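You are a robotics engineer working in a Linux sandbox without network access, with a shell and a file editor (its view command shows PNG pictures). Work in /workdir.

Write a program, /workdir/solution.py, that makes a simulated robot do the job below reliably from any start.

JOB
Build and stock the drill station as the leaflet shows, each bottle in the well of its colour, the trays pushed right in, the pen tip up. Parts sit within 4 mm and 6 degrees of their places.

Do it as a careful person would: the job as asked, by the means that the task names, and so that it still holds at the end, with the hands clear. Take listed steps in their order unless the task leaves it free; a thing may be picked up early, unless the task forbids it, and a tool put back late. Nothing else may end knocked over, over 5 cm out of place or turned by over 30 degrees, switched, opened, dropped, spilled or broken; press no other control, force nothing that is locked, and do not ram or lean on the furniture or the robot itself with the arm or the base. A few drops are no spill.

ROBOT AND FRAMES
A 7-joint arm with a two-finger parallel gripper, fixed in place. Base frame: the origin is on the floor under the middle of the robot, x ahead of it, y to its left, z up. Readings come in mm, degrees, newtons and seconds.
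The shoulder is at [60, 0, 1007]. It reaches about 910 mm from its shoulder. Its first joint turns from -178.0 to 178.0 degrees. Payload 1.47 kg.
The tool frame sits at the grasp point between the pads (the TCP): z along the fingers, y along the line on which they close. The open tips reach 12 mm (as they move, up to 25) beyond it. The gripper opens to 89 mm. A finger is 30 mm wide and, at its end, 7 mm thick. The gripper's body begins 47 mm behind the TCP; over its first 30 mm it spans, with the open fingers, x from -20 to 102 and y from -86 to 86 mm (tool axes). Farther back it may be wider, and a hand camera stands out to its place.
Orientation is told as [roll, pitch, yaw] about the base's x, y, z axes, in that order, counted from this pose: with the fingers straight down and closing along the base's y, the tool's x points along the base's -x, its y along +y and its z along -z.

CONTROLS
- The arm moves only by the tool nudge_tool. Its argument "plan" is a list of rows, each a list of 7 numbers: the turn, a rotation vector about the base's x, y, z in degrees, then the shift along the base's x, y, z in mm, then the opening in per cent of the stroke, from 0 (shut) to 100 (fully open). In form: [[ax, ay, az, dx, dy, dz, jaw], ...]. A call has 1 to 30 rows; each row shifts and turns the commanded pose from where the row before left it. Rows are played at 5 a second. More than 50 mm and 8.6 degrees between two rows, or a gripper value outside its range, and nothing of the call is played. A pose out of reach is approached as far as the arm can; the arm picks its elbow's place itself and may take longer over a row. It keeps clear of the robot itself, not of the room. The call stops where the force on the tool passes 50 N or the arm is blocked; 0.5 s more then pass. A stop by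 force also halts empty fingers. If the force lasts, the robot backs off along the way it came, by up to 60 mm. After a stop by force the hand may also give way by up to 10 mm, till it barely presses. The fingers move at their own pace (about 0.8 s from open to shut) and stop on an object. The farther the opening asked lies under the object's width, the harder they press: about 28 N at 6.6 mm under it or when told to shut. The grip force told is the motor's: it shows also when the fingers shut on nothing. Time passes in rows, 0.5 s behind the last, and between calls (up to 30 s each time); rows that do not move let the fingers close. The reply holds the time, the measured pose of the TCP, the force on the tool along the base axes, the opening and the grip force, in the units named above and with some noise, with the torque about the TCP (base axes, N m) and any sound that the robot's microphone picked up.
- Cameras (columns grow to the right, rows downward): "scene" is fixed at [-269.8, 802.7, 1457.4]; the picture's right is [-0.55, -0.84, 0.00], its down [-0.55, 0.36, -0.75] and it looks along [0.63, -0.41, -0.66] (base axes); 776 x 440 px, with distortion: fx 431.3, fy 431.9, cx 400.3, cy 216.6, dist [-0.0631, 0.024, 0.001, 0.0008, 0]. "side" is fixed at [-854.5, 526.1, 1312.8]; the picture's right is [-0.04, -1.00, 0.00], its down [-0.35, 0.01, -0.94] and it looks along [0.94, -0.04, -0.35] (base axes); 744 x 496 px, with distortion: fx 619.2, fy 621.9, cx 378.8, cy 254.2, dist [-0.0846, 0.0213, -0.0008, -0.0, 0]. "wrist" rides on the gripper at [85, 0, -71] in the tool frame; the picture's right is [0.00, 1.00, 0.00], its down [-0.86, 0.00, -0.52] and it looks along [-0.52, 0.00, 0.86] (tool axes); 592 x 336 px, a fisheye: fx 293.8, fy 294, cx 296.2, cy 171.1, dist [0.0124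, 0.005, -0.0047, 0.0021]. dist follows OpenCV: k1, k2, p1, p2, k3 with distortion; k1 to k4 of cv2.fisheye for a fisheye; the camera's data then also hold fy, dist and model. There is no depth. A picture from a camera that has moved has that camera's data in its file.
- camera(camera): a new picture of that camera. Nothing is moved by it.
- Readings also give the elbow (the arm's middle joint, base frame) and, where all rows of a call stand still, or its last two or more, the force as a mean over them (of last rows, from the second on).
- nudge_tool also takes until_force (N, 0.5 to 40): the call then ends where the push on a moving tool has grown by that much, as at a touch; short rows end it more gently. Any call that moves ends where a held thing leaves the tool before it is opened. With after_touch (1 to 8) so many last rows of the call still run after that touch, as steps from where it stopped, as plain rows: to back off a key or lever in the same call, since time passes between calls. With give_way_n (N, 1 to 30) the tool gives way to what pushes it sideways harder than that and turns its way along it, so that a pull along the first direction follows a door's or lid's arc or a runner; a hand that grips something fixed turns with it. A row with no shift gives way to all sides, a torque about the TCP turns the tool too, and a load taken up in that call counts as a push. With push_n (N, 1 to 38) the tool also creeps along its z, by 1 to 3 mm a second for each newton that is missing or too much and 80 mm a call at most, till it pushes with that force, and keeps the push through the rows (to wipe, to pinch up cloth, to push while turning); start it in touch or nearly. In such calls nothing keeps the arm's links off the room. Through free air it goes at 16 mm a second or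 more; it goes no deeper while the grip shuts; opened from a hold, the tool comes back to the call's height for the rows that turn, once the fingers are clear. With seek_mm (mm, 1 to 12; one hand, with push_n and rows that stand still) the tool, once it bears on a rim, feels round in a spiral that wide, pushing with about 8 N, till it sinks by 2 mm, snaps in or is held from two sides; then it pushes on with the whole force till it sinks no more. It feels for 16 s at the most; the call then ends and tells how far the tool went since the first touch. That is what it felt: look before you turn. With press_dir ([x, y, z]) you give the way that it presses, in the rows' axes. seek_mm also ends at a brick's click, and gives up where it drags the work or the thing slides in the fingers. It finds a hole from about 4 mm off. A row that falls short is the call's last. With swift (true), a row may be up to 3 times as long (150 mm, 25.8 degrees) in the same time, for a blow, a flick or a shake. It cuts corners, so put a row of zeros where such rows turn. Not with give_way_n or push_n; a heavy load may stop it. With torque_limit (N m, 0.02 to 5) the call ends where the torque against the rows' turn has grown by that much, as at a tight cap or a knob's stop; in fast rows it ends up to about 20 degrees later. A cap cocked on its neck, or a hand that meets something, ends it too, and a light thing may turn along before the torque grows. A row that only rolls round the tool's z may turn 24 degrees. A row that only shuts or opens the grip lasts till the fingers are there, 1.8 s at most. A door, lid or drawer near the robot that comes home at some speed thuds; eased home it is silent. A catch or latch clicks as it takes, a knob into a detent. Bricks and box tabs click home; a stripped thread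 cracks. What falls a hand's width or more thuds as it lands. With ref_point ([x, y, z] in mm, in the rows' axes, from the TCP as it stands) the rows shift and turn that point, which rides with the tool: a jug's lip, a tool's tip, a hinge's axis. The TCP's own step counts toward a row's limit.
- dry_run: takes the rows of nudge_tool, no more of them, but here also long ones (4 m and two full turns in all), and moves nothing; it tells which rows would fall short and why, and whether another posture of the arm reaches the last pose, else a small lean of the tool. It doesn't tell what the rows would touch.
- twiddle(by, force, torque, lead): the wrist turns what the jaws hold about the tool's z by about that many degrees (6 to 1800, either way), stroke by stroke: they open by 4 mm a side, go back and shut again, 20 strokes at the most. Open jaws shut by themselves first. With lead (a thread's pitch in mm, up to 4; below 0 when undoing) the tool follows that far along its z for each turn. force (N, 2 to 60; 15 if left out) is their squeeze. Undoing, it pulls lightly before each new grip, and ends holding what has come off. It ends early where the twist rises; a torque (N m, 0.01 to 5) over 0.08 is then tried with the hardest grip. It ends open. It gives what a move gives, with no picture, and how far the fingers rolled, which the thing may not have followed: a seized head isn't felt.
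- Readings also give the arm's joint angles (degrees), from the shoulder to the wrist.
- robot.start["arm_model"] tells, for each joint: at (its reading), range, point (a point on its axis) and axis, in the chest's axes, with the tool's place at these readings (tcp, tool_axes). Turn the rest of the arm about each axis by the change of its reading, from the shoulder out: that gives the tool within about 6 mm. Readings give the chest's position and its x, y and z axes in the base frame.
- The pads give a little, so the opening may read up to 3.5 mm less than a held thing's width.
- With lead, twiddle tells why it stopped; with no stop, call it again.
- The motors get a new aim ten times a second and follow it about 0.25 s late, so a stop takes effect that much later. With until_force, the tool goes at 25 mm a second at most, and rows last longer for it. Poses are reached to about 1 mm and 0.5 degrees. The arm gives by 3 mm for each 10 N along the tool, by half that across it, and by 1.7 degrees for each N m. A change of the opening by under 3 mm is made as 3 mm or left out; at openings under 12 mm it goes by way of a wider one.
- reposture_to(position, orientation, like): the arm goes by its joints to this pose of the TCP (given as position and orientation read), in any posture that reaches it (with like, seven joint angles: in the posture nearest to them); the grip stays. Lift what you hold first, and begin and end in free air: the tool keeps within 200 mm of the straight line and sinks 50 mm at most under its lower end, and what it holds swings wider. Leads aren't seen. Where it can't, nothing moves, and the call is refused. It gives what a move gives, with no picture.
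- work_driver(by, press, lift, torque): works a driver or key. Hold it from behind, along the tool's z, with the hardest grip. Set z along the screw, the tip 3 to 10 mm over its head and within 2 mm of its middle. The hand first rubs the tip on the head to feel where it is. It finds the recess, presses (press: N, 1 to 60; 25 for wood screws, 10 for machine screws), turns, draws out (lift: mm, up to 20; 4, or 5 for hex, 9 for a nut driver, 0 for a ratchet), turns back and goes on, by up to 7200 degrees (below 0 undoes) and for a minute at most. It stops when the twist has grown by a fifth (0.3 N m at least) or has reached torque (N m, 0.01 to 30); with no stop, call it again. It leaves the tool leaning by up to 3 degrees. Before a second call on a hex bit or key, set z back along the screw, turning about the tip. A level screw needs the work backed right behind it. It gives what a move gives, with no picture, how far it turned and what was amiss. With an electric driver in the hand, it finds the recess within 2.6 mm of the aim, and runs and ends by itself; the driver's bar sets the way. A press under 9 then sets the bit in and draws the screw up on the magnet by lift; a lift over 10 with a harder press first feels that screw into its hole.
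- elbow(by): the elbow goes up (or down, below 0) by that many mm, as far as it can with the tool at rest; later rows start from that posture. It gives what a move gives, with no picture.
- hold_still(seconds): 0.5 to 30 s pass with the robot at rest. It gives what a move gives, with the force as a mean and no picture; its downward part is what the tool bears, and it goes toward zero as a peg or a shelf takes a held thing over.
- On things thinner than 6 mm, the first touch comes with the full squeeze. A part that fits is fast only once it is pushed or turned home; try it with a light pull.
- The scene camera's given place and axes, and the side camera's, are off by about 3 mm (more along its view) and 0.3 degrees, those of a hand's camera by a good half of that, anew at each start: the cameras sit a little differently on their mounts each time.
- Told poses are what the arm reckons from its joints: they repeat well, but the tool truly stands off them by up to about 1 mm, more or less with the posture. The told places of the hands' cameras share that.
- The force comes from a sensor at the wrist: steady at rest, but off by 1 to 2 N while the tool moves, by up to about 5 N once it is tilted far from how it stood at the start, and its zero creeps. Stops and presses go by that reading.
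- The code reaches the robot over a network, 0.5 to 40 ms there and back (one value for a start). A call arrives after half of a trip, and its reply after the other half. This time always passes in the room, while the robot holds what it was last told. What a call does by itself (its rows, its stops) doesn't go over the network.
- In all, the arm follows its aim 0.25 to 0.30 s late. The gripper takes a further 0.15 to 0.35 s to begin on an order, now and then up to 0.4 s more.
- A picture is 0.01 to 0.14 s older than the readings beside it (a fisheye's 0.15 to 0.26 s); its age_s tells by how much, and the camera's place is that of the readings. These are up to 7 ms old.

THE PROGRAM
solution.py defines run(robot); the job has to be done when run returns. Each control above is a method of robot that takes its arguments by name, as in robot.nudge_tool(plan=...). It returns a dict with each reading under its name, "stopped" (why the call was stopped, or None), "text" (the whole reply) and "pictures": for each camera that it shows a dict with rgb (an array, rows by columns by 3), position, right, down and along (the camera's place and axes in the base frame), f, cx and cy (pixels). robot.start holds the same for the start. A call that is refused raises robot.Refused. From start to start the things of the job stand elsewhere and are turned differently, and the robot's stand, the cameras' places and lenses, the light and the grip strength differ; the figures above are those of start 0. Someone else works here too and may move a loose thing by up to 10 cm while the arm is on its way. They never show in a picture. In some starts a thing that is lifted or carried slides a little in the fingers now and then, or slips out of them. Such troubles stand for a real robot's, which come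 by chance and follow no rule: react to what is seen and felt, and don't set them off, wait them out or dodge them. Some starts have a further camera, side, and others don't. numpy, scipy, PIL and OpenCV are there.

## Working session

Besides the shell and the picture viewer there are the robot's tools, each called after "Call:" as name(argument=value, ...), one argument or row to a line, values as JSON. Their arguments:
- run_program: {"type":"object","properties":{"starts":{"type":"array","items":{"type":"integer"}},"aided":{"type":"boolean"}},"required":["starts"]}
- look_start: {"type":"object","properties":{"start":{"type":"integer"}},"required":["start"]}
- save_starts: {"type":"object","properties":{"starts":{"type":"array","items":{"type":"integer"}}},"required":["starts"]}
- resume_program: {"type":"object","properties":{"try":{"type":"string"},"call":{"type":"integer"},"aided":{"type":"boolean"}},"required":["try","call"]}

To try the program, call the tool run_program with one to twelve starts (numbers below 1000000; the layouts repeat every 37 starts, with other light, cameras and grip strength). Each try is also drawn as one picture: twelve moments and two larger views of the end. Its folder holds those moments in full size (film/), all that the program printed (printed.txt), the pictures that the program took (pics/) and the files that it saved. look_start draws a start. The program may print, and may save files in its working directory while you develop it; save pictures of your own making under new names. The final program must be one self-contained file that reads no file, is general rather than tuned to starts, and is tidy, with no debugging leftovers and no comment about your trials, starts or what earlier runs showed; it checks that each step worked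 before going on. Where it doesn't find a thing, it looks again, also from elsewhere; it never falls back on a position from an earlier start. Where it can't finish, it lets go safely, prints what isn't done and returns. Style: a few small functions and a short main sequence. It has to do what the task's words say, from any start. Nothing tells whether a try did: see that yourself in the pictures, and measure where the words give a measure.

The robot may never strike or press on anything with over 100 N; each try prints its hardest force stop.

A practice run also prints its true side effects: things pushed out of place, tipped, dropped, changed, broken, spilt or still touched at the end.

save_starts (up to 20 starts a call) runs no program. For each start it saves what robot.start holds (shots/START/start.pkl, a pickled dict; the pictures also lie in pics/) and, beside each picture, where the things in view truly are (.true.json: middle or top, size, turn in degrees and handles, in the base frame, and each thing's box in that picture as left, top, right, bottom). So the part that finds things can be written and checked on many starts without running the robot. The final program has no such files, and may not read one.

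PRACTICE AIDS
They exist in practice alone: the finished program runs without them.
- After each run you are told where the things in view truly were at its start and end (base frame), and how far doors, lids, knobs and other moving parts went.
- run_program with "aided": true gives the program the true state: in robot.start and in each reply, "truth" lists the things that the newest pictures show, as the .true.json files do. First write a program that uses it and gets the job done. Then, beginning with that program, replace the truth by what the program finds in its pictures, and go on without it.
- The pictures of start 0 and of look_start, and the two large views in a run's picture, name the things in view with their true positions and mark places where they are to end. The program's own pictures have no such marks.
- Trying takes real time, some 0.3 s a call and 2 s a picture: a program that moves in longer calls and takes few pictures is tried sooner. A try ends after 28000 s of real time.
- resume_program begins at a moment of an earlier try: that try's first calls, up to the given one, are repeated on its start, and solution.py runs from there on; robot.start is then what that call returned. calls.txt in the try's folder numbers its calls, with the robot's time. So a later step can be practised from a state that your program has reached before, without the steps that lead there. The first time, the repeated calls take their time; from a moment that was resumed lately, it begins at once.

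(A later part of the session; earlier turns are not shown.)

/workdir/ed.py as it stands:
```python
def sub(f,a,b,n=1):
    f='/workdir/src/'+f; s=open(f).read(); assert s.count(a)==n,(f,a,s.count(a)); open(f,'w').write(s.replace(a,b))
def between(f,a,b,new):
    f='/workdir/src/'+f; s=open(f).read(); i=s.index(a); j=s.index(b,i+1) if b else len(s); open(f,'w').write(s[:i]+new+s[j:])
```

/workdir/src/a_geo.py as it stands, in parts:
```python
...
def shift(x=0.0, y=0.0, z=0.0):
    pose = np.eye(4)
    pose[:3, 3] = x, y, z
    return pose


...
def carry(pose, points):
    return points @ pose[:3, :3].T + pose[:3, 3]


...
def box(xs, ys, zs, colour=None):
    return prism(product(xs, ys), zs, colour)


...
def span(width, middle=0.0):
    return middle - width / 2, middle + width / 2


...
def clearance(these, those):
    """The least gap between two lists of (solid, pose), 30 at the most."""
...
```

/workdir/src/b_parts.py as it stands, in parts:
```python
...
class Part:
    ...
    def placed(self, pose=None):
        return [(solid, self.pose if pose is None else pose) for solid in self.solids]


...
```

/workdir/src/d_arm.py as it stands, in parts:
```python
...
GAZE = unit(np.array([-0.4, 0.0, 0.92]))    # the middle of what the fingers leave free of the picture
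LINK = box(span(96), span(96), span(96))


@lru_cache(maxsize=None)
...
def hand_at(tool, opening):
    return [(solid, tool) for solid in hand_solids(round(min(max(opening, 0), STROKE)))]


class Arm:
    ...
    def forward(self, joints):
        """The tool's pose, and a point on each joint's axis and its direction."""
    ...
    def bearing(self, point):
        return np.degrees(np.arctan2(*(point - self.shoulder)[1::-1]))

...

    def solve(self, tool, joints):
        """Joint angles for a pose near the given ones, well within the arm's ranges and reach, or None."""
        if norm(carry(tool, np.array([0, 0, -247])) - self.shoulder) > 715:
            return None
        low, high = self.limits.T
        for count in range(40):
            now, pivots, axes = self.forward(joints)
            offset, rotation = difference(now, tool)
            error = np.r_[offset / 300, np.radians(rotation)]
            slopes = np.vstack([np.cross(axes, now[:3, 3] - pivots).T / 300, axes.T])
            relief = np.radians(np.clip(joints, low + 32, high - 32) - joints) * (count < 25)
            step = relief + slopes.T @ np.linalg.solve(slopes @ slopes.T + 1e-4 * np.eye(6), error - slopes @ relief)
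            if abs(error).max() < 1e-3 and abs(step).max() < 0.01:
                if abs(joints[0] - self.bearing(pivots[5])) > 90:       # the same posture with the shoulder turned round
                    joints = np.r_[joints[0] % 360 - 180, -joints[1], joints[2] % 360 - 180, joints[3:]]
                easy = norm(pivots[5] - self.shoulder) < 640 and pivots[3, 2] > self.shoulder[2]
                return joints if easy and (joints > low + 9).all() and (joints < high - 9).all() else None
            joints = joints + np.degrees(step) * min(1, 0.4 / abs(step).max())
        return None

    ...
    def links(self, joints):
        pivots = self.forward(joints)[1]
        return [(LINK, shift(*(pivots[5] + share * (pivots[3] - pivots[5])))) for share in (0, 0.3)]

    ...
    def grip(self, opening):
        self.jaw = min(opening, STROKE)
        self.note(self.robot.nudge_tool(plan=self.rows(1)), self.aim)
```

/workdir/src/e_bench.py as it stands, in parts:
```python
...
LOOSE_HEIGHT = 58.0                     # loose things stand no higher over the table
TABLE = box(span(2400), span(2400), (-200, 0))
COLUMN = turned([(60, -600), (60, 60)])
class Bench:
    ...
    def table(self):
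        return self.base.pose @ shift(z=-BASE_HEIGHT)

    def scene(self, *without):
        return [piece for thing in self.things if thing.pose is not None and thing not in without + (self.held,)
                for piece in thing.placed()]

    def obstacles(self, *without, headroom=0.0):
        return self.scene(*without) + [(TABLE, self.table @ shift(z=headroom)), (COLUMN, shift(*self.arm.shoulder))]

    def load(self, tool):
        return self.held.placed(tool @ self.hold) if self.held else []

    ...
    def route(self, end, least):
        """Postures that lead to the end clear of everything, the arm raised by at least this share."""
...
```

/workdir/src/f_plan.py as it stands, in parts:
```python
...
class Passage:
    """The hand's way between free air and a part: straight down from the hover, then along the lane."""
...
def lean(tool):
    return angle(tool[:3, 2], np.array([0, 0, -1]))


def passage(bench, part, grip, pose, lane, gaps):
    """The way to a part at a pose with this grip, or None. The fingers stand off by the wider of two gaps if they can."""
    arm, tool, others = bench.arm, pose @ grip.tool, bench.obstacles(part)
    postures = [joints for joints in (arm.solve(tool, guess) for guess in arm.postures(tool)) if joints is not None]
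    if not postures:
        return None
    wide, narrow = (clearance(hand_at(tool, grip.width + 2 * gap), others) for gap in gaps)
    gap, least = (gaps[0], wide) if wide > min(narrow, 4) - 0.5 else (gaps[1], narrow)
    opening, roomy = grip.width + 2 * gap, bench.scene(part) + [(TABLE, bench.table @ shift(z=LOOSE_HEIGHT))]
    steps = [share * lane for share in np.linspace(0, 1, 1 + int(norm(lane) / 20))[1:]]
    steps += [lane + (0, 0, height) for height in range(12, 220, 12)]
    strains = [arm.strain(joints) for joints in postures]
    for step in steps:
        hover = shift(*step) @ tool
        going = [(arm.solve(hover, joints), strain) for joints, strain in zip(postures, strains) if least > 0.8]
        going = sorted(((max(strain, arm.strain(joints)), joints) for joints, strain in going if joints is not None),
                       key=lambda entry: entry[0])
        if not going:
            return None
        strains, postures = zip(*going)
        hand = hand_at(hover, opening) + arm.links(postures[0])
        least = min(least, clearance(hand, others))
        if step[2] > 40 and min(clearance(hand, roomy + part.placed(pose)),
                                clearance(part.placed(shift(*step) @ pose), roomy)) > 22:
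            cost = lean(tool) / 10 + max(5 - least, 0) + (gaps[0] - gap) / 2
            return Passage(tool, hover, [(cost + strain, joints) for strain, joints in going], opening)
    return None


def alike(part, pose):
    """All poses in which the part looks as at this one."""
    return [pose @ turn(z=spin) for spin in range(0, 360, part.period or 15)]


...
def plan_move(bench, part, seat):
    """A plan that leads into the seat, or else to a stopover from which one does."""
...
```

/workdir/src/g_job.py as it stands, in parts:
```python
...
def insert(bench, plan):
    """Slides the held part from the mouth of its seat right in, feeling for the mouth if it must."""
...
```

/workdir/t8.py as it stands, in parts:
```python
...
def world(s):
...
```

```bash
cd /workdir && python - <<'EOF'
from ed import *
sub('d_arm.py','return joints if easy and (joints > low + 9).all() and (joints < high - 9).all() else None','return joints if easy and (np.minimum(joints - low, high - joints) > MARGINS).all() else None')
sub('d_arm.py','LINK = box(span(96), span(96), span(96))\n','LINK = box(span(96), span(96), span(96))\nMARGINS = (9, 9, 9, 2, 9, 9, 9)             # how far each joint is to keep from the ends of its range\n')
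EOF
python t16.py 26 "pink tray"; python t16.py 34 "teal tray"; grep -n "swing\|glide" runs/013_start26/log.txt | tail -20
```

```text
[[-175.0, 175.0], [-116.0, 118.0], [-175.0, 175.0], [-3.0, 181.0], [-175.0, 175.0], [-95.0, 178.0], [-175.0, 175.0]] [[60.0, 0.0, 1007.0], [60.0, 0.0, 1007.0], [6.0, 57.0, 1289.0], [41.0, 21.0, 1304.0], [285.0, -226.0, 1246.0], [285.0, -226.0, 1246.0], [338.0, -280.0, 1149.0]]
lean   0 far  roof -0 roof -0
lean   0 near roof -0 roof -0
lean  15 far  left side 3 left side 3
     [([0, -21, 0, 171, 2, 15, -4], 'left side 3'), None]
     [None]
     [None]
lean  15 near right side 3 right side 3
     [([-41, -29, 52, 167, 54, 25, 140], 'right side 3'), ([-45, -60, 63, 175, 73, 52, 131], 'col -9'), None]
     [None]
     [None]
     [([47, -34, -61, 166, -61, 29, -141], 'right side 3'), ([45, -66, -67, 175, -76, 56, -137], 'col -0'), None]
lean  25 far  left side 4 right side 4
     [([2, -22, -2, 179, 4, -1, -6], 'col -15'), None]
     [([35, -10, -24, 153, 145, -13, -139], 'left side 4'), ([24, -20, -11, 163, 145, -15, -136], 'col 25'), ([24, -34, -7, 173, 148, -20, -137], 'col 8'), ([30, -41, -12, 170, 148, -29, -138], 'col 6'), ([35, -46, -15, 167, 148, -38, -138], 'col 20'), ([40, -49, -17, 163, 148, -46, -137], 'back 30')]
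     [([-22, -8, 9, 153, -145, -13, 133], 'left side 4'), ([-18, -19, 1, 163, -145, -15, 128], 'col 23'), ([-23, -32, -1, 173, -149, -20, 126], 'col 8'), ([-30, -39, 6, 170, -148, -29, 128], 'col 6'), ([-36, -43, 10, 167, -148, -38, 129], 'col 20'), ([-41, -47, 13, 163, -148, -46, 129], 'back 30')]
lean  25 near left side 4 right side 4
     [([-15, -21, 34, 172, 70, 5, 128], 'col -5'), None]
     [([35, -10, -24, 153, 145, -13, 41], 'left side 4'), ([24, -20, -11, 163, 145, -15, 44], 'col 25'), ([24, -34, -7, 173, 148, -20, 43], 'col 1'), ([30, -41, -12, 170, 148, -29, 42], 'col 1'), ([35, -46, -15, 167, 148, -38, 42], 'col 1'), ([40, -49, -17, 163, 148, -46, 43], 'col 1')]
     [([-22, -8, 9, 153, -145, -13, -47], 'left side 4'), ([-18, -19, 1, 164, -145, -15, -52], 'col 23'), ([-23, -32, -1, 173, -149, -20, -54], 'col 1'), ([-30, -39, 6, 170, -148, -29, -52], 'col 1'), ([-36, -43, 10, 167, -148, -38, -51], 'col 1'), ([-41, -47, 13, 163, -148, -46, -51], 'col 1')]
     [([25, -23, -45, 171, -74, 7, -131], 'col -3'), None]
lean  32 far  right side 4 right side 6
     [None]
     [([-6, -14, 18, 160, 144, -2, -133], 'right side 4'), ([6, -26, 9, 170, 146, -6, -133], 'col 16'), ([18, -42, 3, 179, 149, -15, -134], 'col -16'), ([24, -49, -4, 176, 149, -25, -136], 'col -16'), ([29, -53, -8, 172, 149, -34, -137], 'col -9'), ([34, -56, -10, 168, 148, -42, -137], 'col 7')]
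     [([19, -15, -34, 160, -144, -2, 126], 'right side 4'), ([0, -26, -22, 170, -146, -6, 123], 'col 12'), ([-17, -40, -15, 179, -150, -15, 120], 'col -16'), ([-26, -46, -5, 176, -149, -26, 122], 'col -16'), ([-31, -50, 1, 172, -149, -34, 125], 'col -9'), ([-35, -53, 4, 168, -148, -42, 127], 'col 7')]
lean  32 near right side 4 left side 6
     [([59, -22, -41, 177, 61, -25, 129], 'col -9'), None]
     [([-6, -14, 18, 160, 144, -2, 47], 'right side 4'), ([6, -26, 9, 170, 146, -6, 47], 'col 16'), ([18, -42, 3, 179, 149, -15, 46], 'col -2'), ([24, -49, -4, 176, 149, -25, 44], 'col -2'), ([29, -53, -8, 172, 149, -34, 43], 'col -2'), ([34, -56, -10, 168, 148, -42, 43], 'col -2')]
     [([19, -15, -34, 160, -144, -2, -54], 'right side 4'), ([0, -26, -22, 170, -146, -6, -57], 'col 12'), ([-17, -40, -15, 179, -150, -15, -60], 'col -2'), ([-26, -46, -5, 176, -149, -26, -58], 'col -2'), ([-31, -50, 1, 172, -149, -34, -55], 'col -2'), ([-35, -53, 4, 168, -148, -42, -53], 'col -2')]
     [([-58, -19, 37, 177, -62, -26, -135], 'col -8'), None]
lean  40 far  right side 4 right side 6
     [None]
     [([-30, -25, 47, 168, 146, 12, -126], 'right side 4'), ([-6, -35, 28, 178, 149, 5, -127], 'col -3'), None]
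     [None]
lean  40 near right side 4 right side 6
     [None]
     [([-30, -25, 47, 168, 146, 12, 54], 'right side 4'), ([-6, -35, 28, 178, 149, 5, 53], 'col -3'), None]
     [None]
     [None]
[[-175.0, 175.0], [-116.0, 118.0], [-175.0, 175.0], [-3.0, 181.0], [-175.0, 175.0], [-95.0, 178.0], [-175.0, 175.0]] [[60.0, 0.0, 1007.0], [60.0, 0.0, 1007.0], [-5.0, -161.0, 1243.0], [36.0, -140.0, 1268.0], [317.0, 66.0, 1310.0], [317.0, 66.0, 1310.0], [374.0, 116.0, 1213.0]]
lean   0 far  roof -2 roof -2
lean   0 near roof -2 roof -2
lean  15 far  roof 1 roof 1
     [([-3, -23, -1, 163, 4, 25, -11], 'roof 1'), ([-4, -38, -1, 173, 3, 31, -12], 'col 25'), None]
     [None]
     [None]
lean  15 near roof 1 roof 1
     [([-39, -29, 41, 161, 39, 31, 144], 'roof 1'), ([-45, -50, 48, 169, 55, 47, 133], 'col 15'), ([-55, -85, 54, 175, 66, 79, 123], 'col -7'), ([-58, -86, 47, 172, 60, 83, 123], 'col -5'), ([-61, -86, 41, 168, 54, 87, 123], 'col 14'), ([-64, -85, 37, 163, 50, 90, 122], 'back 30')]
     [None]
     [None]
     [([56, -48, -65, 158, -62, 47, -144], 'roof 1'), ([50, -69, -62, 167, -68, 63, -143], 'col 17'), ([39, -87, -57, 176, -65, 77, -148], 'col 9'), ([42, -89, -50, 172, -58, 81, -147], 'col 12'), ([46, -89, -44, 168, -53, 85, -147], 'col 15'), ([49, -88, -39, 164, -48, 88, -146], 'col 29')]
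lean  25 far  roof -2 roof -2
lean  25 near roof -2 roof -2
lean  32 far  roof -3 roof -3
lean  32 near roof -3 roof -3
lean  40 far  roof -3 roof -3
lean  40 near roof -3 roof -3
35: 108.5    glide [-0.3, -76.6, 43.5] err [0.3, 0.3, 1.0] [0.0, 0.3, -0.2] F [0.2, -0.4, 0.1] w 20.3 J-59,-136  
36: 110.5    glide [-0.0, -117.1, 43.0] err [-0.2, 0.0, 0.5] [0.1, 0.3, -0.2] F [0.0, 0.0, -0.2] w 20.3 J-64,-135  
37: 112.2    glide [0.6, -146.9, 43.2] err [0.0, -0.6, 0.7] [0.1, 0.2, -0.2] F [0.5, -0.5, 0.1] w 20.3 J-66,-136  
39: 114.1    glide [0.2, -158.3, 43.1] err [24.6, -0.9, 0.6] [0.1, 0.2, -0.1] F [0.2, -0.4, 0.2] w 20.3 J-87,-130  
40: 116.8    glide [-0.4, -182.6, 102.3] err [0.4, 0.4, -0.2] [-0.4, -0.1, -0.1] F [0.7, -0.4, -0.1] w 20.3 J-69,-128  
41: 121.9    glide [-0.6, -77.1, 183.3] err [-0.2, 0.6, 0.8] [-0.3, -0.1, 0.0] F [0.2, -0.2, -0.1] w 20.3 J-65,-125  
42: 123.4    swing [-0.2, -70.4, 179.3] err [0.6, 0.1, -0.1] [0.0, 0.0, 0.2] F [0.1, -0.4, 0.1] w 20.3 J[60.0, -45.0, -51.0, 145.0, -36.0, 72.0, -147.0] dJ 1  
43: 128.8    glide [0.2, -70.8, 40.2] err [0.2, -0.2, 0.8] [0.0, 0.1, 0.2] F [0.2, -0.3, 0.2] w 20.3 J-45,-145  
44: 130.7    glide [0.3, -110.4, 40.6] err [0.6, -0.3, 1.2] [0.1, -0.0, 0.2] F [0.0, -0.1, -0.1] w 20.3 J-49,-142  
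45: 132.4    glide [0.1, -140.4, 40.1] err [0.6, -0.1, 0.7] [0.0, 0.0, 0.2] F [0.2, -0.3, -0.1] w 20.3 J-51,-141  
46: 134.1    glide [0.5, -176.9, 40.2] err [0.0, -0.5, 0.8] [0.0, 0.0, 0.2] F [0.4, 0.0, -0.1] w 20.3 J-53,-141  
47: 136.8    glide [0.4, -177.1, 100.7] err [-0.2, -0.4, 1.3] [0.0, 0.0, 0.2] F [0.6, 0.0, -0.1] w 20.3 J-42,-143  
48: 141.9    glide [0.1, -71.3, 181.1] err [-0.3, -0.1, 1.7] [0.0, 0.0, 0.2] F [0.2, -0.3, 0.0] w 20.3 J-33,-148  
49: 145.6    swing [-0.0, -70.9, 179.4] err [0.1, 0.0, -0.0] [0.0, 0.2, -0.0] F [0.2, -0.2, 0.0] w 20.3 J[1.0, -27.0, -0.0, 147.0, -0.0, 60.0, 2.0] dJ 0  
50: 151.0    glide [0.2, -70.9, 40.3] err [0.1, -0.2, 0.9] [0.0, 0.2, 0.1] F [0.1, -0.2, 0.0] w 20.3 J0,2  
51: 152.9    glide [0.7, -110.9, 40.8] err [0.1, -0.7, 1.4] [0.0, 0.1, 0.1] F [0.1, -0.3, -0.1] w 20.3 J0,2  
52: 154.6    glide [0.7, -141.1, 40.6] err [-0.1, -0.7, 1.2] [0.0, 0.1, 0.1] F [0.2, -0.1, -0.1] w 20.3 J0,2  
53: 156.3    glide [-0.2, -177.1, 40.5] err [-0.1, 0.2, 1.1] [0.0, 0.1, 0.1] F [0.5, -0.3, -0.3] w 20.3 J0,3  
54: 159.1    glide [0.2, -176.8, 101.1] err [0.2, -0.2, 1.7] [0.0, 0.0, -0.0] F [0.1, -0.3, -0.3] w 20.3 J0,3  
55: 164.2    glide [-0.4, -71.2, 181.1] err [-0.2, 0.4, 1.7] [0.0, 0.1, -0.0] F [0.0, -0.4, 0.1] w 20.3 J0,2  
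```

```bash
cd /workdir && cat x1.py | head -60; sed -n 10,60p runs/013_start26/log.txt | cut -c1-170; cat runs/013_start26/printed.txt | head -60 | cut -c1-200
```

```text
def run(robot):
    bench = Bench(robot); arm = bench.arm; bench.base.pose = shift(455, 2, 762) @ turn(z=-91.5)
    p, seat = leaflet_steps()[12]; arm.grip(20)
    I = lambda q: [int(x) for x in q]
    for gi, kind in ((2, "f"), (3, "f"), (0, "f"), (1, "f"), (2, "n"), (3, "n"), (1, "n"), (0, "n")):
        g = p.grips[gi]; tool = bench.base.pose @ seat.pose @ g.tool
        at = lambda d, up: shift(*bench.base.pose[:3, :3] @ [0, -d, 3 + up]) @ tool
        T = at(0, 140)
        Q = [q for q in (arm.solve(T, x) for x in arm.postures(T)) if q is not None and (abs(q[4]) > 100) == (kind == "f")]
        print("lean %.0f" % np.degrees(np.arcsin(g.tool[1, 2])), "far" if g.tool[1, 0] > 0 else "near", kind, [I(q) for q in Q])
        if not Q: continue
        try:
            bench.travel(T, Q[0]); print("  at", I(arm.joints))
            for d, up in ((0, 0), (40, 0), (70, 0), (106, 0), (106, 60), (0, 140)):
                r = arm.glide(at(d, up), 6); e = difference(at(d, up), arm.tool)
                print("  ", d, up, I(arm.joints), r1(norm(e[0])), r1(norm(e[1])), (r or "")[:100])
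        except Setback as e: print(e)
  31.7    swing [-0.1, -76.7, 182.7] err [0.2, 0.1, 0.2] [0.1, 0.1, 0.2] F [0.0, -0.1, 0.3] w 20.3 J[73.0, -26.0, -53.0, 134.0, 147.0, -52.0, 40.0] dJ 2  
  37.1    glide [0.2, -77.2, 43.5] err [-0.3, -0.2, 1.0] [0.1, 0.1, -0.2] F [0.1, 0.2, 0.4] w 20.3 J143,45  
  39.0    glide [0.6, -116.5, 43.8] err [0.4, -0.6, 1.3] [0.1, 0.1, -0.2] F [0.1, 0.1, 0.2] w 20.3 J143,47  
  40.7    glide [0.3, -146.3, 43.4] err [0.6, -0.3, 0.9] [0.1, 0.1, -0.2] F [0.1, -0.1, 0.1] w 20.3 J137,57  
  42.4    glide [1.0, -182.5, 43.4] err [0.4, -1.0, 0.9] [0.1, 0.1, -0.2] F [0.3, -0.1, 0.0] w 20.3 J134,66  
  45.1    glide [0.2, -182.8, 104.0] err [0.2, -0.2, 1.5] [0.1, 0.1, -0.2] F [0.1, -0.4, -0.2] w 20.3 J141,57  
  50.3    glide [-0.2, -77.0, 183.8] err [-0.1, 0.2, 1.3] [0.1, 0.1, -0.2] F [0.1, -0.2, -0.1] w 20.3 J147,39  
  52.9    swing [28.0, -75.3, 172.6] err [] [] F [0.2, -0.2, 0.2] w 20.3 J[10.0, 3.0, 11.0, 127.0, 147.0, -59.0, -51.0] dJ 11  
  55.3    swing [0.3, -70.9, 179.4] err [0.1, -0.3, -0.0] [-0.3, 0.0, -0.0] F [0.0, -0.1, 0.0] w 20.3 J[-74.0, 34.0, 98.0, 121.0, 144.0, -69.0, -138.0] dJ 3  
  60.6    glide [-0.2, -70.9, 39.7] err [0.1, 0.2, 0.3] [-0.3, 0.1, -0.1] F [-0.1, -0.2, 0.1] w 20.3 J130,-126  
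  62.6    glide [0.2, -110.5, 40.0] err [0.5, -0.2, 0.6] [0.1, 0.1, -0.0] F [0.0, -0.2, 0.2] w 20.3 J132,-125  
  64.3    glide [0.7, -140.8, 40.2] err [0.2, -0.7, 0.8] [0.1, 0.1, -0.0] F [0.2, -0.2, 0.1] w 20.3 J136,-127  
  66.0    glide [0.9, -177.0, 40.2] err [-0.1, -0.9, 0.8] [0.1, 0.1, -0.1] F [0.5, 0.1, 0.1] w 20.3 J138,-125  
  68.7    glide [0.1, -176.5, 100.7] err [0.5, -0.1, 1.3] [0.2, -0.0, -0.1] F [0.2, -0.3, -0.2] w 20.3 J142,-127  
  73.9    glide [-0.4, -71.4, 181.1] err [-0.4, 0.4, 1.7] [0.2, 0.1, -0.1] F [0.2, -0.1, -0.1] w 20.3 J144,-137  
  76.1    swing [4.4, 122.8, 197.9] err [] [] F [0.2, -0.7, 0.1] w 20.3 J[-39.0, -4.0, 52.0, 139.0, 80.0, -12.0, -75.0] dJ 8  
  78.3    swing [-0.3, -77.0, 182.7] err [-0.1, 0.3, 0.2] [-0.0, -0.1, -0.0] F [0.5, 0.4, 0.1] w 20.3 J[1.0, -42.0, 0.0, 161.0, -1.0, 46.0, 3.0] dJ 0  
  83.6    glide [-0.4, -77.2, 42.9] err [-0.3, 0.4, 0.4] [-0.1, 0.0, -0.0] F [0.1, 0.0, 0.1] w 20.3 J-1,4  
  85.5    glide [0.6, -117.0, 43.2] err [-0.1, -0.6, 0.7] [-0.1, -0.1, -0.0] F [0.2, -0.1, 0.1] w 20.3 J-1,4  
  88.5    glide [0.3, -146.6, 42.9] err [0.3, -0.3, 0.4] [-0.0, -0.1, -0.0] F [0.2, -0.4, 0.1] w 20.3 J-68,43  
  90.3    TEXT out of reach, approached as far as the arm can: row 3 (row 3: joint 4 at its end (1 is at the shoulder); short by 6.0 mm and 0.0 degrees)
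  90.3    glide [0.1, -158.9, 43.0] err [24.1, -0.7, 0.5] [-0.1, -0.1, -0.0] F [0.5, 0.0, 0.0] w 20.3 J-87,49  
  93.5    glide [-0.1, -183.4, 102.9] err [-0.4, 0.1, 0.4] [-0.1, -0.1, -0.1] F [0.1, -0.2, 0.3] w 20.3 J-68,50  
  98.6    glide [-0.9, -77.0, 183.1] err [-0.1, 0.9, 0.6] [-0.1, -0.1, -0.0] F [0.2, -0.1, 0.2] w 20.3 J-64,54  
 103.2    swing [0.4, -77.1, 181.9] err [-0.2, -0.4, -0.6] [0.0, 0.2, -0.2] F [0.0, -0.1, 0.1] w 20.3 J[44.0, -53.0, -40.0, 158.0, -42.0, 59.0, -145.0] dJ 1  
 108.5    glide [-0.3, -76.6, 43.5] err [0.3, 0.3, 1.0] [0.0, 0.3, -0.2] F [0.2, -0.4, 0.1] w 20.3 J-59,-136  
 110.5    glide [-0.0, -117.1, 43.0] err [-0.2, 0.0, 0.5] [0.1, 0.3, -0.2] F [0.0, 0.0, -0.2] w 20.3 J-64,-135  
 112.2    glide [0.6, -146.9, 43.2] err [0.0, -0.6, 0.7] [0.1, 0.2, -0.2] F [0.5, -0.5, 0.1] w 20.3 J-66,-136  
 114.1    TEXT out of reach, approached as far as the arm can: row 3 (row 3: joint 4 at its end (1 is at the shoulder); short by 6.0 mm and 0.0 degrees)
 114.1    glide [0.2, -158.3, 43.1] err [24.6, -0.9, 0.6] [0.1, 0.2, -0.1] F [0.2, -0.4, 0.2] w 20.3 J-87,-130  
 116.8    glide [-0.4, -182.6, 102.3] err [0.4, 0.4, -0.2] [-0.4, -0.1, -0.1] F [0.7, -0.4, -0.1] w 20.3 J-69,-128  
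 121.9    glide [-0.6, -77.1, 183.3] err [-0.2, 0.6, 0.8] [-0.3, -0.1, 0.0] F [0.2, -0.2, -0.1] w 20.3 J-65,-125  
 123.4    swing [-0.2, -70.4, 179.3] err [0.6, 0.1, -0.1] [0.0, 0.0, 0.2] F [0.1, -0.4, 0.1] w 20.3 J[60.0, -45.0, -51.0, 145.0, -36.0, 72.0, -147.0] dJ 1  
 128.8    glide [0.2, -70.8, 40.2] err [0.2, -0.2, 0.8] [0.0, 0.1, 0.2] F [0.2, -0.3, 0.2] w 20.3 J-45,-145  
 130.7    glide [0.3, -110.4, 40.6] err [0.6, -0.3, 1.2] [0.1, -0.0, 0.2] F [0.0, -0.1, -0.1] w 20.3 J-49,-142  
 132.4    glide [0.1, -140.4, 40.1] err [0.6, -0.1, 0.7] [0.0, 0.0, 0.2] F [0.2, -0.3, -0.1] w 20.3 J-51,-141  
 134.1    glide [0.5, -176.9, 40.2] err [0.0, -0.5, 0.8] [0.0, 0.0, 0.2] F [0.4, 0.0, -0.1] w 20.3 J-53,-141  
 136.8    glide [0.4, -177.1, 100.7] err [-0.2, -0.4, 1.3] [0.0, 0.0, 0.2] F [0.6, 0.0, -0.1] w 20.3 J-42,-143  
 141.9    glide [0.1, -71.3, 181.1] err [-0.3, -0.1, 1.7] [0.0, 0.0, 0.2] F [0.2, -0.3, 0.0] w 20.3 J-33,-148  
 145.6    swing [-0.0, -70.9, 179.4] err [0.1, 0.0, -0.0] [0.0, 0.2, -0.0] F [0.2, -0.2, 0.0] w 20.3 J[1.0, -27.0, -0.0, 147.0, -0.0, 60.0, 2.0] dJ 0  
 151.0    glide [0.2, -70.9, 40.3] err [0.1, -0.2, 0.9] [0.0, 0.2, 0.1] F [0.1, -0.2, 0.0] w 20.3 J0,2  
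 152.9    glide [0.7, -110.9, 40.8] err [0.1, -0.7, 1.4] [0.0, 0.1, 0.1] F [0.1, -0.3, -0.1] w 20.3 J0,2  
 154.6    glide [0.7, -141.1, 40.6] err [-0.1, -0.7, 1.2] [0.0, 0.1, 0.1] F [0.2, -0.1, -0.1] w 20.3 J0,2  
 156.3    glide [-0.2, -177.1, 40.5] err [-0.1, 0.2, 1.1] [0.0, 0.1, 0.1] F [0.5, -0.3, -0.3] w 20.3 J0,3  
 159.1    glide [0.2, -176.8, 101.1] err [0.2, -0.2, 1.7] [0.0, 0.0, -0.0] F [0.1, -0.3, -0.3] w 20.3 J0,3  
 164.2    glide [-0.4, -71.2, 181.1] err [-0.2, 0.4, 1.7] [0.0, 0.1, -0.0] F [0.0, -0.4, 0.1] w 20.3 J0,2  
lean 15 far f [[74, -26, -53, 134, 145, -52, -138], [-73, -28, 54, 134, -144, -52, 142]]
  at [75, -27, -54, 134, 143, -53, -136]
   0 0 [106, -11, -93, 145, 140, -24, -131] 1.4 0.1 
   40 0 [73, -11, -58, 153, 140, -22, -128] 1.5 0.1 
   70 0 [62, -17, -43, 160, 134, -24, -118] 0.8 0.2 
   106 0 [56, -24, -31, 168, 132, -26, -110] 1.1 0.1 
   106 60 [58, -36, -32, 162, 139, -43, -120] 1.5 0.1 
   0 140 [74, -26, -53, 134, 145, -52, -138] 1.5 0.2 
lean 15 near f [[74, -26, -53, 134, 144, -52, 42], [-73, -28, 54, 134, -145, -52, -37]]
  at [72, -25, -53, 134, 147, -51, 39]
   0 0 [106, -10, -94, 145, 143, -23, 45] 1.1 0.2 
   40 0 [71, -10, -57, 153, 143, -22, 47] 1.5 0.2 
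   70 0 [59, -16, -41, 160, 137, -23, 57] 1.2 0.2 
   106 0 [54, -23, -30, 168, 134, -25, 66] 1.4 0.2 
   106 60 [56, -36, -31, 162, 141, -42, 57] 1.6 0.2 
   0 140 [72, -25, -52, 133, 147, -51, 39] 1.4 0.2 
lean 0 far f [[-74, 30, 96, 120, 146, -67, -140], [75, 31, -97, 121, -145, -67, 143]]
  at [-73, 33, 98, 121, 143, -68, -137]
   0 0 [-56, 36, 74, 132, 130, -49, -126] 0.4 0.3 
   40 0 [-65, 32, 81, 140, 132, -45, -125] 0.8 0.1 
   70 0 [-72, 27, 88, 146, 136, -42, -127] 1.1 0.1 
   106 0 [-84, 26, 101, 153, 138, -39, -125] 1.2 0.2 
   106 60 [-95, 33, 117, 150, 142, -53, -127] 1.4 0.2 
   0 140 [-74, 33, 98, 121, 144, -68, -137] 1.8 0.2 
lean 0 near f []
lean 15 far n [[0, -41, 0, 160, 0, 46, 3]]
  at [0, -42, 0, 160, 0, 46, 3]
   0 0 [0, -16, 1, 171, -1, 9, 4] 0.6 0.1 
   40 0 [0, -27, 1, 179, -1, 12, 4] 0.9 0.1 
   70 0 [31, -46, -53, 180, -68, 34, 43] 0.6 0.1 
   106 0 [44, -83, -76, 181, -87, 73, 49] 24.1 0.1 
   106 60 [51, -109, -56, 180, -68, 99, 50] 0.6 0.2 
   0 140 [73, -81, -52, 154, -64, 88, 54] 1.1 0.1 
lean 15 near n [[45, -53, -40, 157, -42, 59, -144], [-50, -59, 45, 157, 48, 64, 144]]
  at [44, -53, -39, 157, -41, 58, -144]
   0 0 [46, -24, -59, 166, -59, 21, -136] 1.1 0.4 
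   40 0 [36, -34, -53, 174, -64, 26, -135] 0.6 0.4 
   70 0 [30, -46, -53, 180, -66, 34, -136] 1.0 0.3 
   106 0 [44, -82, -76, 180, -87, 72, -130] 24.6 0.2 
   106 60 [53, -109, -56, 180, -69, 101, -128] 0.6 0.4 
   0 140 [74, -82, -52, 154, -65, 89, -125] 1.0 0.3 
lean 0 near n [[61, -46, -51, 144, -36, 72, -145], [-65, -51, 54, 143, 41, 76, 145]]
  at [60, -45, -51, 144, -35, 71, -146]
   0 0 [71, -28, -76, 155, -45, 41, -145] 0.8 0.2 
   40 0 [59, -35, -67, 162, -49, 44, -142] 1.3 0.2 
   70 0 [52, -40, -62, 167, -51, 47, -141] 0.9 0.2 
   106 0 [42, -49, -56, 174, -53, 52, -141] 0.9 0.2 
   106 60 [42, -62, -45, 170, -42, 69, -143] 1.4 0.2 
   0 140 [58, -43, -49, 144, -33, 70, -148] 1.7 0.2 
lean 0 far n [[0, -27, 0, 147, 0, 60, 2]]
  at [1, -27, 0, 146, 0, 60, 2]
   0 0 [1, -8, 0, 158, 0, 30, 2] 0.9 0.2 
   40 0 [1, -16, 0, 165, 0, 31, 2] 1.6 0.1 
   70 0 [1, -24, 0, 171, 0, 32, 2] 1.4 0.1 
   106 0 [1, -34, 0, 178, 0, 36, 3] 1.1 0.1 
   106 60 [1, -48, 0, 172, 0, 55, 3] 1.7 0.0 
   0 140 [1, -27, 0, 146, 0, 60, 2] 1.8 0.1 
```

```bash
cd /workdir && python - <<'EOF'
from ed import *
between('f_plan.py','def passage(','def alike(','''def passage(bench, part, grip, pose, lane, gaps):
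    """The way to a part at a pose with this grip, or None. The fingers stand off by the wider of two gaps if they can."""
    arm, tool, others = bench.arm, pose @ grip.tool, bench.obstacles(part)
    if not arm.within_reach(tool):
        return None
    wide, narrow = (clearance(hand_at(tool, grip.width + 2 * gap), others) for gap in gaps)
    gap, least = (gaps[0], wide) if wide > min(narrow, 4) - 0.5 else (gaps[1], narrow)
    opening, roomy = grip.width + 2 * gap, bench.scene(part) + [(TABLE, bench.table @ shift(z=LOOSE_HEIGHT))]
    steps = [share * lane for share in np.linspace(0, 1, 1 + int(norm(lane) / 20))[1:]]
    steps += [lane + (0, 0, height) for height in range(12, 220, 12)]
    tools = [tool]
    for step in steps:
        tools.insert(0, shift(*step) @ tool)
        hand = hand_at(tools[0], opening)
        least = min(least, clearance(hand, others))
        if least < 0.8:
            return None
        if step[2] > 40 and min(clearance(hand, roomy + part.placed(pose)),
                                clearance(part.placed(shift(*step) @ pose), roomy)) > 22:
            break
    cost, postures = lean(tool) / 10 + max(5 - least, 0) + (gaps[0] - gap) / 2, []
    for guess in arm.postures(tool):
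        track = arm.follow(tools[:-1:2] + [tool], guess)
        if track and min(clearance(arm.links(joints), others) for joints in track) > 0:
            postures.append((cost + max(map(arm.strain, track)), track[0]))
    return Passage(tool, tools[0], sorted(postures, key=lambda entry: entry[0]), opening) if postures else None


''')
sub('d_arm.py','''    def solve(self, tool, joints):
        """Joint angles for a pose near the given ones, well within the arm's ranges and reach, or None."""
        if norm(carry(tool, np.array([0, 0, -247])) - self.shoulder) > 715:
            return None
''','''    def within_reach(self, tool):
        return norm(carry(tool, np.array([0, 0, -247])) - self.shoulder) < 715

    def follow(self, tools, joints):
        """The postures in which the arm passes through these poses, or None."""
        track = [joints]
        for tool in tools:
            track.append(self.solve(tool, track[-1]))
            if track[-1] is None:
                return None
        return track[1:]

    def solve(self, tool, joints):
        """Joint angles for a pose near the given ones, well within the arm's ranges and reach, or None."""
''')
EOF
(timeout 550 python t8.py 26 34 4 5 16 0 tray > /tmp/a.txt &  timeout 550 python t8.py 1 2 6 9 3 12 tray > /tmp/b.txt; wait); cat /tmp/a.txt /tmp/b.txt
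```

```text
26 26s !!blue tray:no free way | pinkT 15/15 c16FfH v21 | [53, -43, -30, 156, 147, -54, 44] | yellowT 15/15 c16FfH | [53, -43, -30, 156, 147, -53, 44] | tealT 15/15 c18FfH | [52, -43, -30, 156, 147, -53, 44]
34 14s blueT 15/15 c16FfH v31 | [53, -39, -38, 150, 145, -52, 34] | pinkT 15/15 c16Ff v42 | [-62, -34, 33, 150, -146, -52, 123] | yellowT 15/15 c15FfH v41 | [53, -39, -38, 151, 145, -51, 34] | tealT 15/15 c18Ff v42 | [-61, -33, 32, 151, -146, -50, 124]
4 9s blueT 15/15 c14H | [94, -47, -50, 154, -47, 53, -145] | pinkT 15/15 c13 | [43, -31, 0, 158, 0, 38, 0] | yellowT[PARK] 0/0 c9H v13 | [31, -4, 0, 138, 0, 45, 78] | !!yellow tray:no free way | tealT 15/15 c11 v32 | [43, -30, 0, 159, 0, 37, 0]
5 9s blueT 15/15 c11H | [70, -33, 3, 158, -8, 42, -145] | pinkT 15/15 c10 | [69, -32, 5, 158, -7, 41, 34] | !!yellow tray:no free way | tealT 15/15 c12 v12 | [69, -32, 5, 159, -8, 40, 34]
16 16s blueT 15/15 c17fH v12 | [52, -41, -35, 152, 146, -53, 36] | pinkT 15/15 c16FfH | [52, -41, -35, 153, 146, -52, 36] | yellowT 15/15 c16f v32 | [-59, -36, 30, 153, -146, -52, 124] | tealT 15/15 c16fH v22 | [51, -40, -35, 153, 146, -51, 35]
0 4s blueT 25/25 c11 v12 | [50, -20, 0, 154, 0, 21, 0] | pinkT 15/15 c9 v12 | [50, -16, 0, 146, 0, 35, 0] | yellowT 15/15 c10 | [50, -15, 0, 146, 0, 34, 0] | tealT 15/15 c10 v12 | [50, -15, 0, 147, 0, 33, 0]
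1 4s blueT 15/15 c16FfH v21 | [58, -34, -39, 147, 145, -51, 42] | pinkT 15/15 c15H v31 | [47, -77, -44, 167, -52, 75, -140] | yellowT 15/15 c15H | [46, -77, -44, 168, -53, 74, -140] | tealT 15/15 c15 v12 | [-2, -57, 0, 172, 0, 50, -1]
2 14s blueT 15/15 c16fH v22 | [49, -37, -42, 147, 145, -51, 30] | pinkT 15/15 c16FfH | [49, -37, -42, 148, 145, -51, 30] | yellowT 15/15 c15FfH | [49, -37, -42, 148, 145, -50, 30] | tealT 15/15 c19Ff v12 | [54, -39, -44, 149, 141, -52, -145]
6 4s blueT 15/15 c15H v21 | [47, -72, -40, 167, -48, 70, -139] | pinkT 15/15 c15FfH v31 | [62, -32, -39, 147, 145, -50, 46] | yellowT 15/15 c14H v31 | [46, -72, -41, 168, -49, 70, -139] | tealT 15/15 c16 v12 | [2, -56, 0, 172, 0, 49, 3]
9 4s blueT 15/15 c15FfH v21 | [71, -30, -33, 148, 145, -52, 68] | pinkT 25/25 c16FfH | [49, -31, -8, 155, 146, -44, 71] | yellowT 15/15 c16fH v32 | [-48, -40, 43, 149, -145, -51, -21] | tealT 15/15 c14H v22 | [26, -60, -8, 173, -17, 55, -143]
3 4s blueT 25/25 c10 v12 | [53, -18, 2, 152, -8, 21, 14] | pinkT 15/15 c9 | [54, -13, 1, 144, -3, 35, 10] | yellowT 25/25 c15 | [53, -17, 2, 153, -8, 20, 15] | tealT 15/15 c9 v12 | [54, -13, 1, 144, -3, 33, 11]
12 4s blueT 25/25 c11 | [44, -30, -1, 162, 1, 23, -3] | pinkT 15/15 c10 v12 | [43, -24, 0, 153, 1, 36, -2] | yellowT 15/15 c10 | [43, -24, 0, 154, 1, 35, -2] | tealT 15/15 c13 v12 | [43, -24, 0, 154, 1, 35, -2]
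```

```bash
cd /workdir && cat > t17.py <<'EOF'
from t8 import *
import t8
s=int(sys.argv[1]); bench,steps=world(s); arm=bench.arm
L=inv(bench.base.pose)
def who(solids,hr=58):
    o=[(t.name,t.placed()) for t in bench.things if t.pose is not None and t is not bench.held]+[('table',[(TABLE,bench.table@shift(z=hr))]),('col',[(COLUMN,shift(*arm.shoulder))])]
    c,n=min((clearance(solids,x),n) for n,x in o); return '%s %.0f'%(n,c)
def explain(end):
    print('from',arm.joints.round(),'to',end.round(),'held',bench.held and bench.held.name)
    for q in (arm.joints,end):
      for sh in (0,.1,.2,.3,.5,.7,1):
        crane=np.r_[arm.bearing(arm.forward(q)[1][5]),-5,0,80,q[4:]]; j=q+sh*(crane-q); T=arm.forward(j)[0]
        print(sh,j.round(),(L@T)[:3,3].round(),who(hand_at(T,arm.opening)),'|',who(arm.links(j)),'|',who(bench.load(T)))
for p,seat in steps:
    if p.pose is not None and 'tray' in p.name:
        for leg in range(3):
            pl=plan_move(bench,p,seat)
            try: bench.route(pl.start,0)
            except Setback: explain(pl.start); sys.exit()
            arm.joints=pl.start; bench.held=p; bench.hold=inv(pl.grip.tool); arm.opening=pl.grip.width
            try: bench.route(pl.end,0)
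            except Setback: explain(pl.end); sys.exit()
            arm.joints=pl.end; bench.held=None; p.pose=bench.base.pose@pl.goal
            if pl.seat is seat: break
    p.pose=bench.base.pose@seat.pose
EOF
python t17.py 26 & python t17.py 5 > /tmp/a.txt; wait; cat /tmp/a.txt; python t17.py 4
```

```text
from [ 23.  25.  -0. 103.   0.  52.  26.] to [-18. -29.  -0. 164.  -0.  45.  70.] held blue tray
0 [ 23.  25.  -0. 103.   0.  52.  26.] [-211.  134.   94.] back 30 | back 30 | back 30
0.1 [ 23.  22.  -0. 100.   0.  52.  26.] [-218.  155.  141.] back 30 | back 30 | back 30
0.2 [23. 19. -0. 98.  0. 52. 26.] [-224.  171.  190.] back 30 | back 30 | back 30
0.3 [23. 16. -0. 96.  0. 52. 26.] [-229.  183.  240.] back 30 | back 30 | back 30
0.5 [23. 10. -0. 91.  0. 52. 26.] [-234.  196.  346.] back 30 | back 30 | back 30
0.7 [23.  4. -0. 87.  0. 52. 26.] [-232.  190.  454.] back 30 | back 30 | back 30
1 [23. -5.  0. 80.  0. 52. 26.] [-216.  148.  615.] back 30 | back 30 | back 30
0 [-18. -29.  -0. 164.  -0.  45.  70.] [  83. -135.   93.] roof 26 | back 30 | back 30
0.1 [-18. -27.  -0. 156.  -0.  45.  70.] [102. -83. 139.] back 30 | back 30 | roof 8
0.2 [-18. -24.  -0. 147.  -0.  45.  70.] [119. -36. 187.] back 30 | back 30 | back 30
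0.3 [-18. -22.  -0. 139.  -0.  45.  70.] [135.   7. 240.] back 30 | back 30 | back 30
0.5 [-18. -17.  -0. 122.  -0.  45.  70.] [161.  78. 351.] back 30 | back 30 | back 30
0.7 [-18. -12.  -0. 105.  -0.  45.  70.] [179. 128. 469.] back 30 | back 30 | back 30
1 [-18.  -5.   0.  80.  -0.  45.  70.] [190. 159. 646.] back 30 | back 30 | back 30
from [ 76.  61.   8.  48.  22.  56. -68.] to [  55.   -2.   -1.  140.   34.   58. -132.] held yellow tray
0 [ 76.  61.   8.  48.  22.  56. -68.] [-366.   89.   99.] back 30 | back 30 | back 30
0.1 [ 76.  55.   7.  52.  22.  56. -68.] [-365.   90.  158.] back 30 | back 30 | back 30
0.2 [ 77.  48.   6.  55.  22.  56. -68.] [-362.   87.  218.] back 30 | back 30 | back 30
0.3 [ 77.  41.   5.  58.  22.  56. -68.] [-355.   80.  276.] back 30 | back 30 | back 30
0.5 [ 78.  28.   4.  64.  22.  56. -68.] [-333.   55.  386.] back 30 | back 30 | back 30
0.7 [ 78.  15.   2.  71.  22.  56. -68.] [-299.   17.  487.] back 30 | back 30 | back 30
1 [ 79.  -5.   0.  80.  22.  56. -68.] [-230.  -58.  612.] back 30 | back 30 | back 30
0 [  55.   -2.   -1.  140.   34.   58. -132.] [  -4. -155.   98.] roof 27 | back 30 | pink tray 25
0.1 [  55.   -2.   -1.  134.   34.   58. -132.] [ -12. -110.  135.] roof 26 | back 30 | roof 7
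0.2 [  55.   -2.   -1.  128.   34.   58. -132.] [-19. -70. 177.] back 30 | back 30 | back 30
0.3 [  55.   -3.   -1.  122.   34.   58. -132.] [-25. -35. 223.] back 30 | back 30 | back 30
0.5 [  55.   -3.   -1.  110.   34.   58. -132.] [-34.  19. 327.] back 30 | back 30 | back 30
0.7 [  54.   -4.   -0.   98.   34.   58. -132.] [-40.  50. 441.] back 30 | back 30 | back 30
1 [  54.   -5.    0.   80.   34.   58. -132.] [-40.  49. 619.] back 30 | back 30 | back 30
from [  15.    6.    2.  129.   17.   53. -127.] to [ 43. -31.  -0. 158.   0.  37.  -0.] held yellow tray
0 [  15.    6.    2.  129.   17.   53. -127.] [ 149. -135.   96.] back 30 | back 30 | back 30
0.1 [  15.    5.    1.  124.   17.   53. -127.] [ 166. -101.  136.] back 30 | back 30 | roof 12
0.2 [  15.    3.    1.  119.   17.   53. -127.] [181. -71. 179.] back 30 | back 30 | back 30
0.3 [  15.    2.    1.  114.   17.   53. -127.] [195. -45. 227.] back 30 | back 30 | back 30
0.5 [  16.    0.    1.  104.   17.   53. -127.] [214.  -7. 331.] back 30 | back 30 | back 30
0.7 [  16.   -2.    0.   95.   17.   53. -127.] [223.  12. 443.] back 30 | back 30 | back 30
1 [  16.   -5.    0.   80.   17.   53. -127.] [218.   0. 617.] back 30 | back 30 | back 30
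0 [ 43. -31.  -0. 158.   0.  37.  -0.] [   0. -183.  156.] back 30 | back 30 | roof 26
0.1 [ 43. -28.  -0. 151.   0.  37.  -0.] [   0. -139.  204.] back 30 | back 30 | back 30
0.2 [ 43. -25.  -0. 143.   0.  37.  -0.] [  1. -98. 254.] back 30 | back 30 | back 30
0.3 [ 43. -23.  -0. 135.   0.  37.  -0.] [  1. -62. 306.] back 30 | back 30 | back 30
0.5 [ 43. -18.  -0. 119.   0.  37.  -0.] [  1.  -3. 413.] back 30 | back 30 | back 30
0.7 [ 43. -13.  -0. 104.   0.  37.  -0.] [  2.  37. 523.] back 30 | back 30 | back 30
1 [43. -5.  0. 80.  0. 37. -0.] [  2.  60. 682.] back 30 | back 30 | back 30
```

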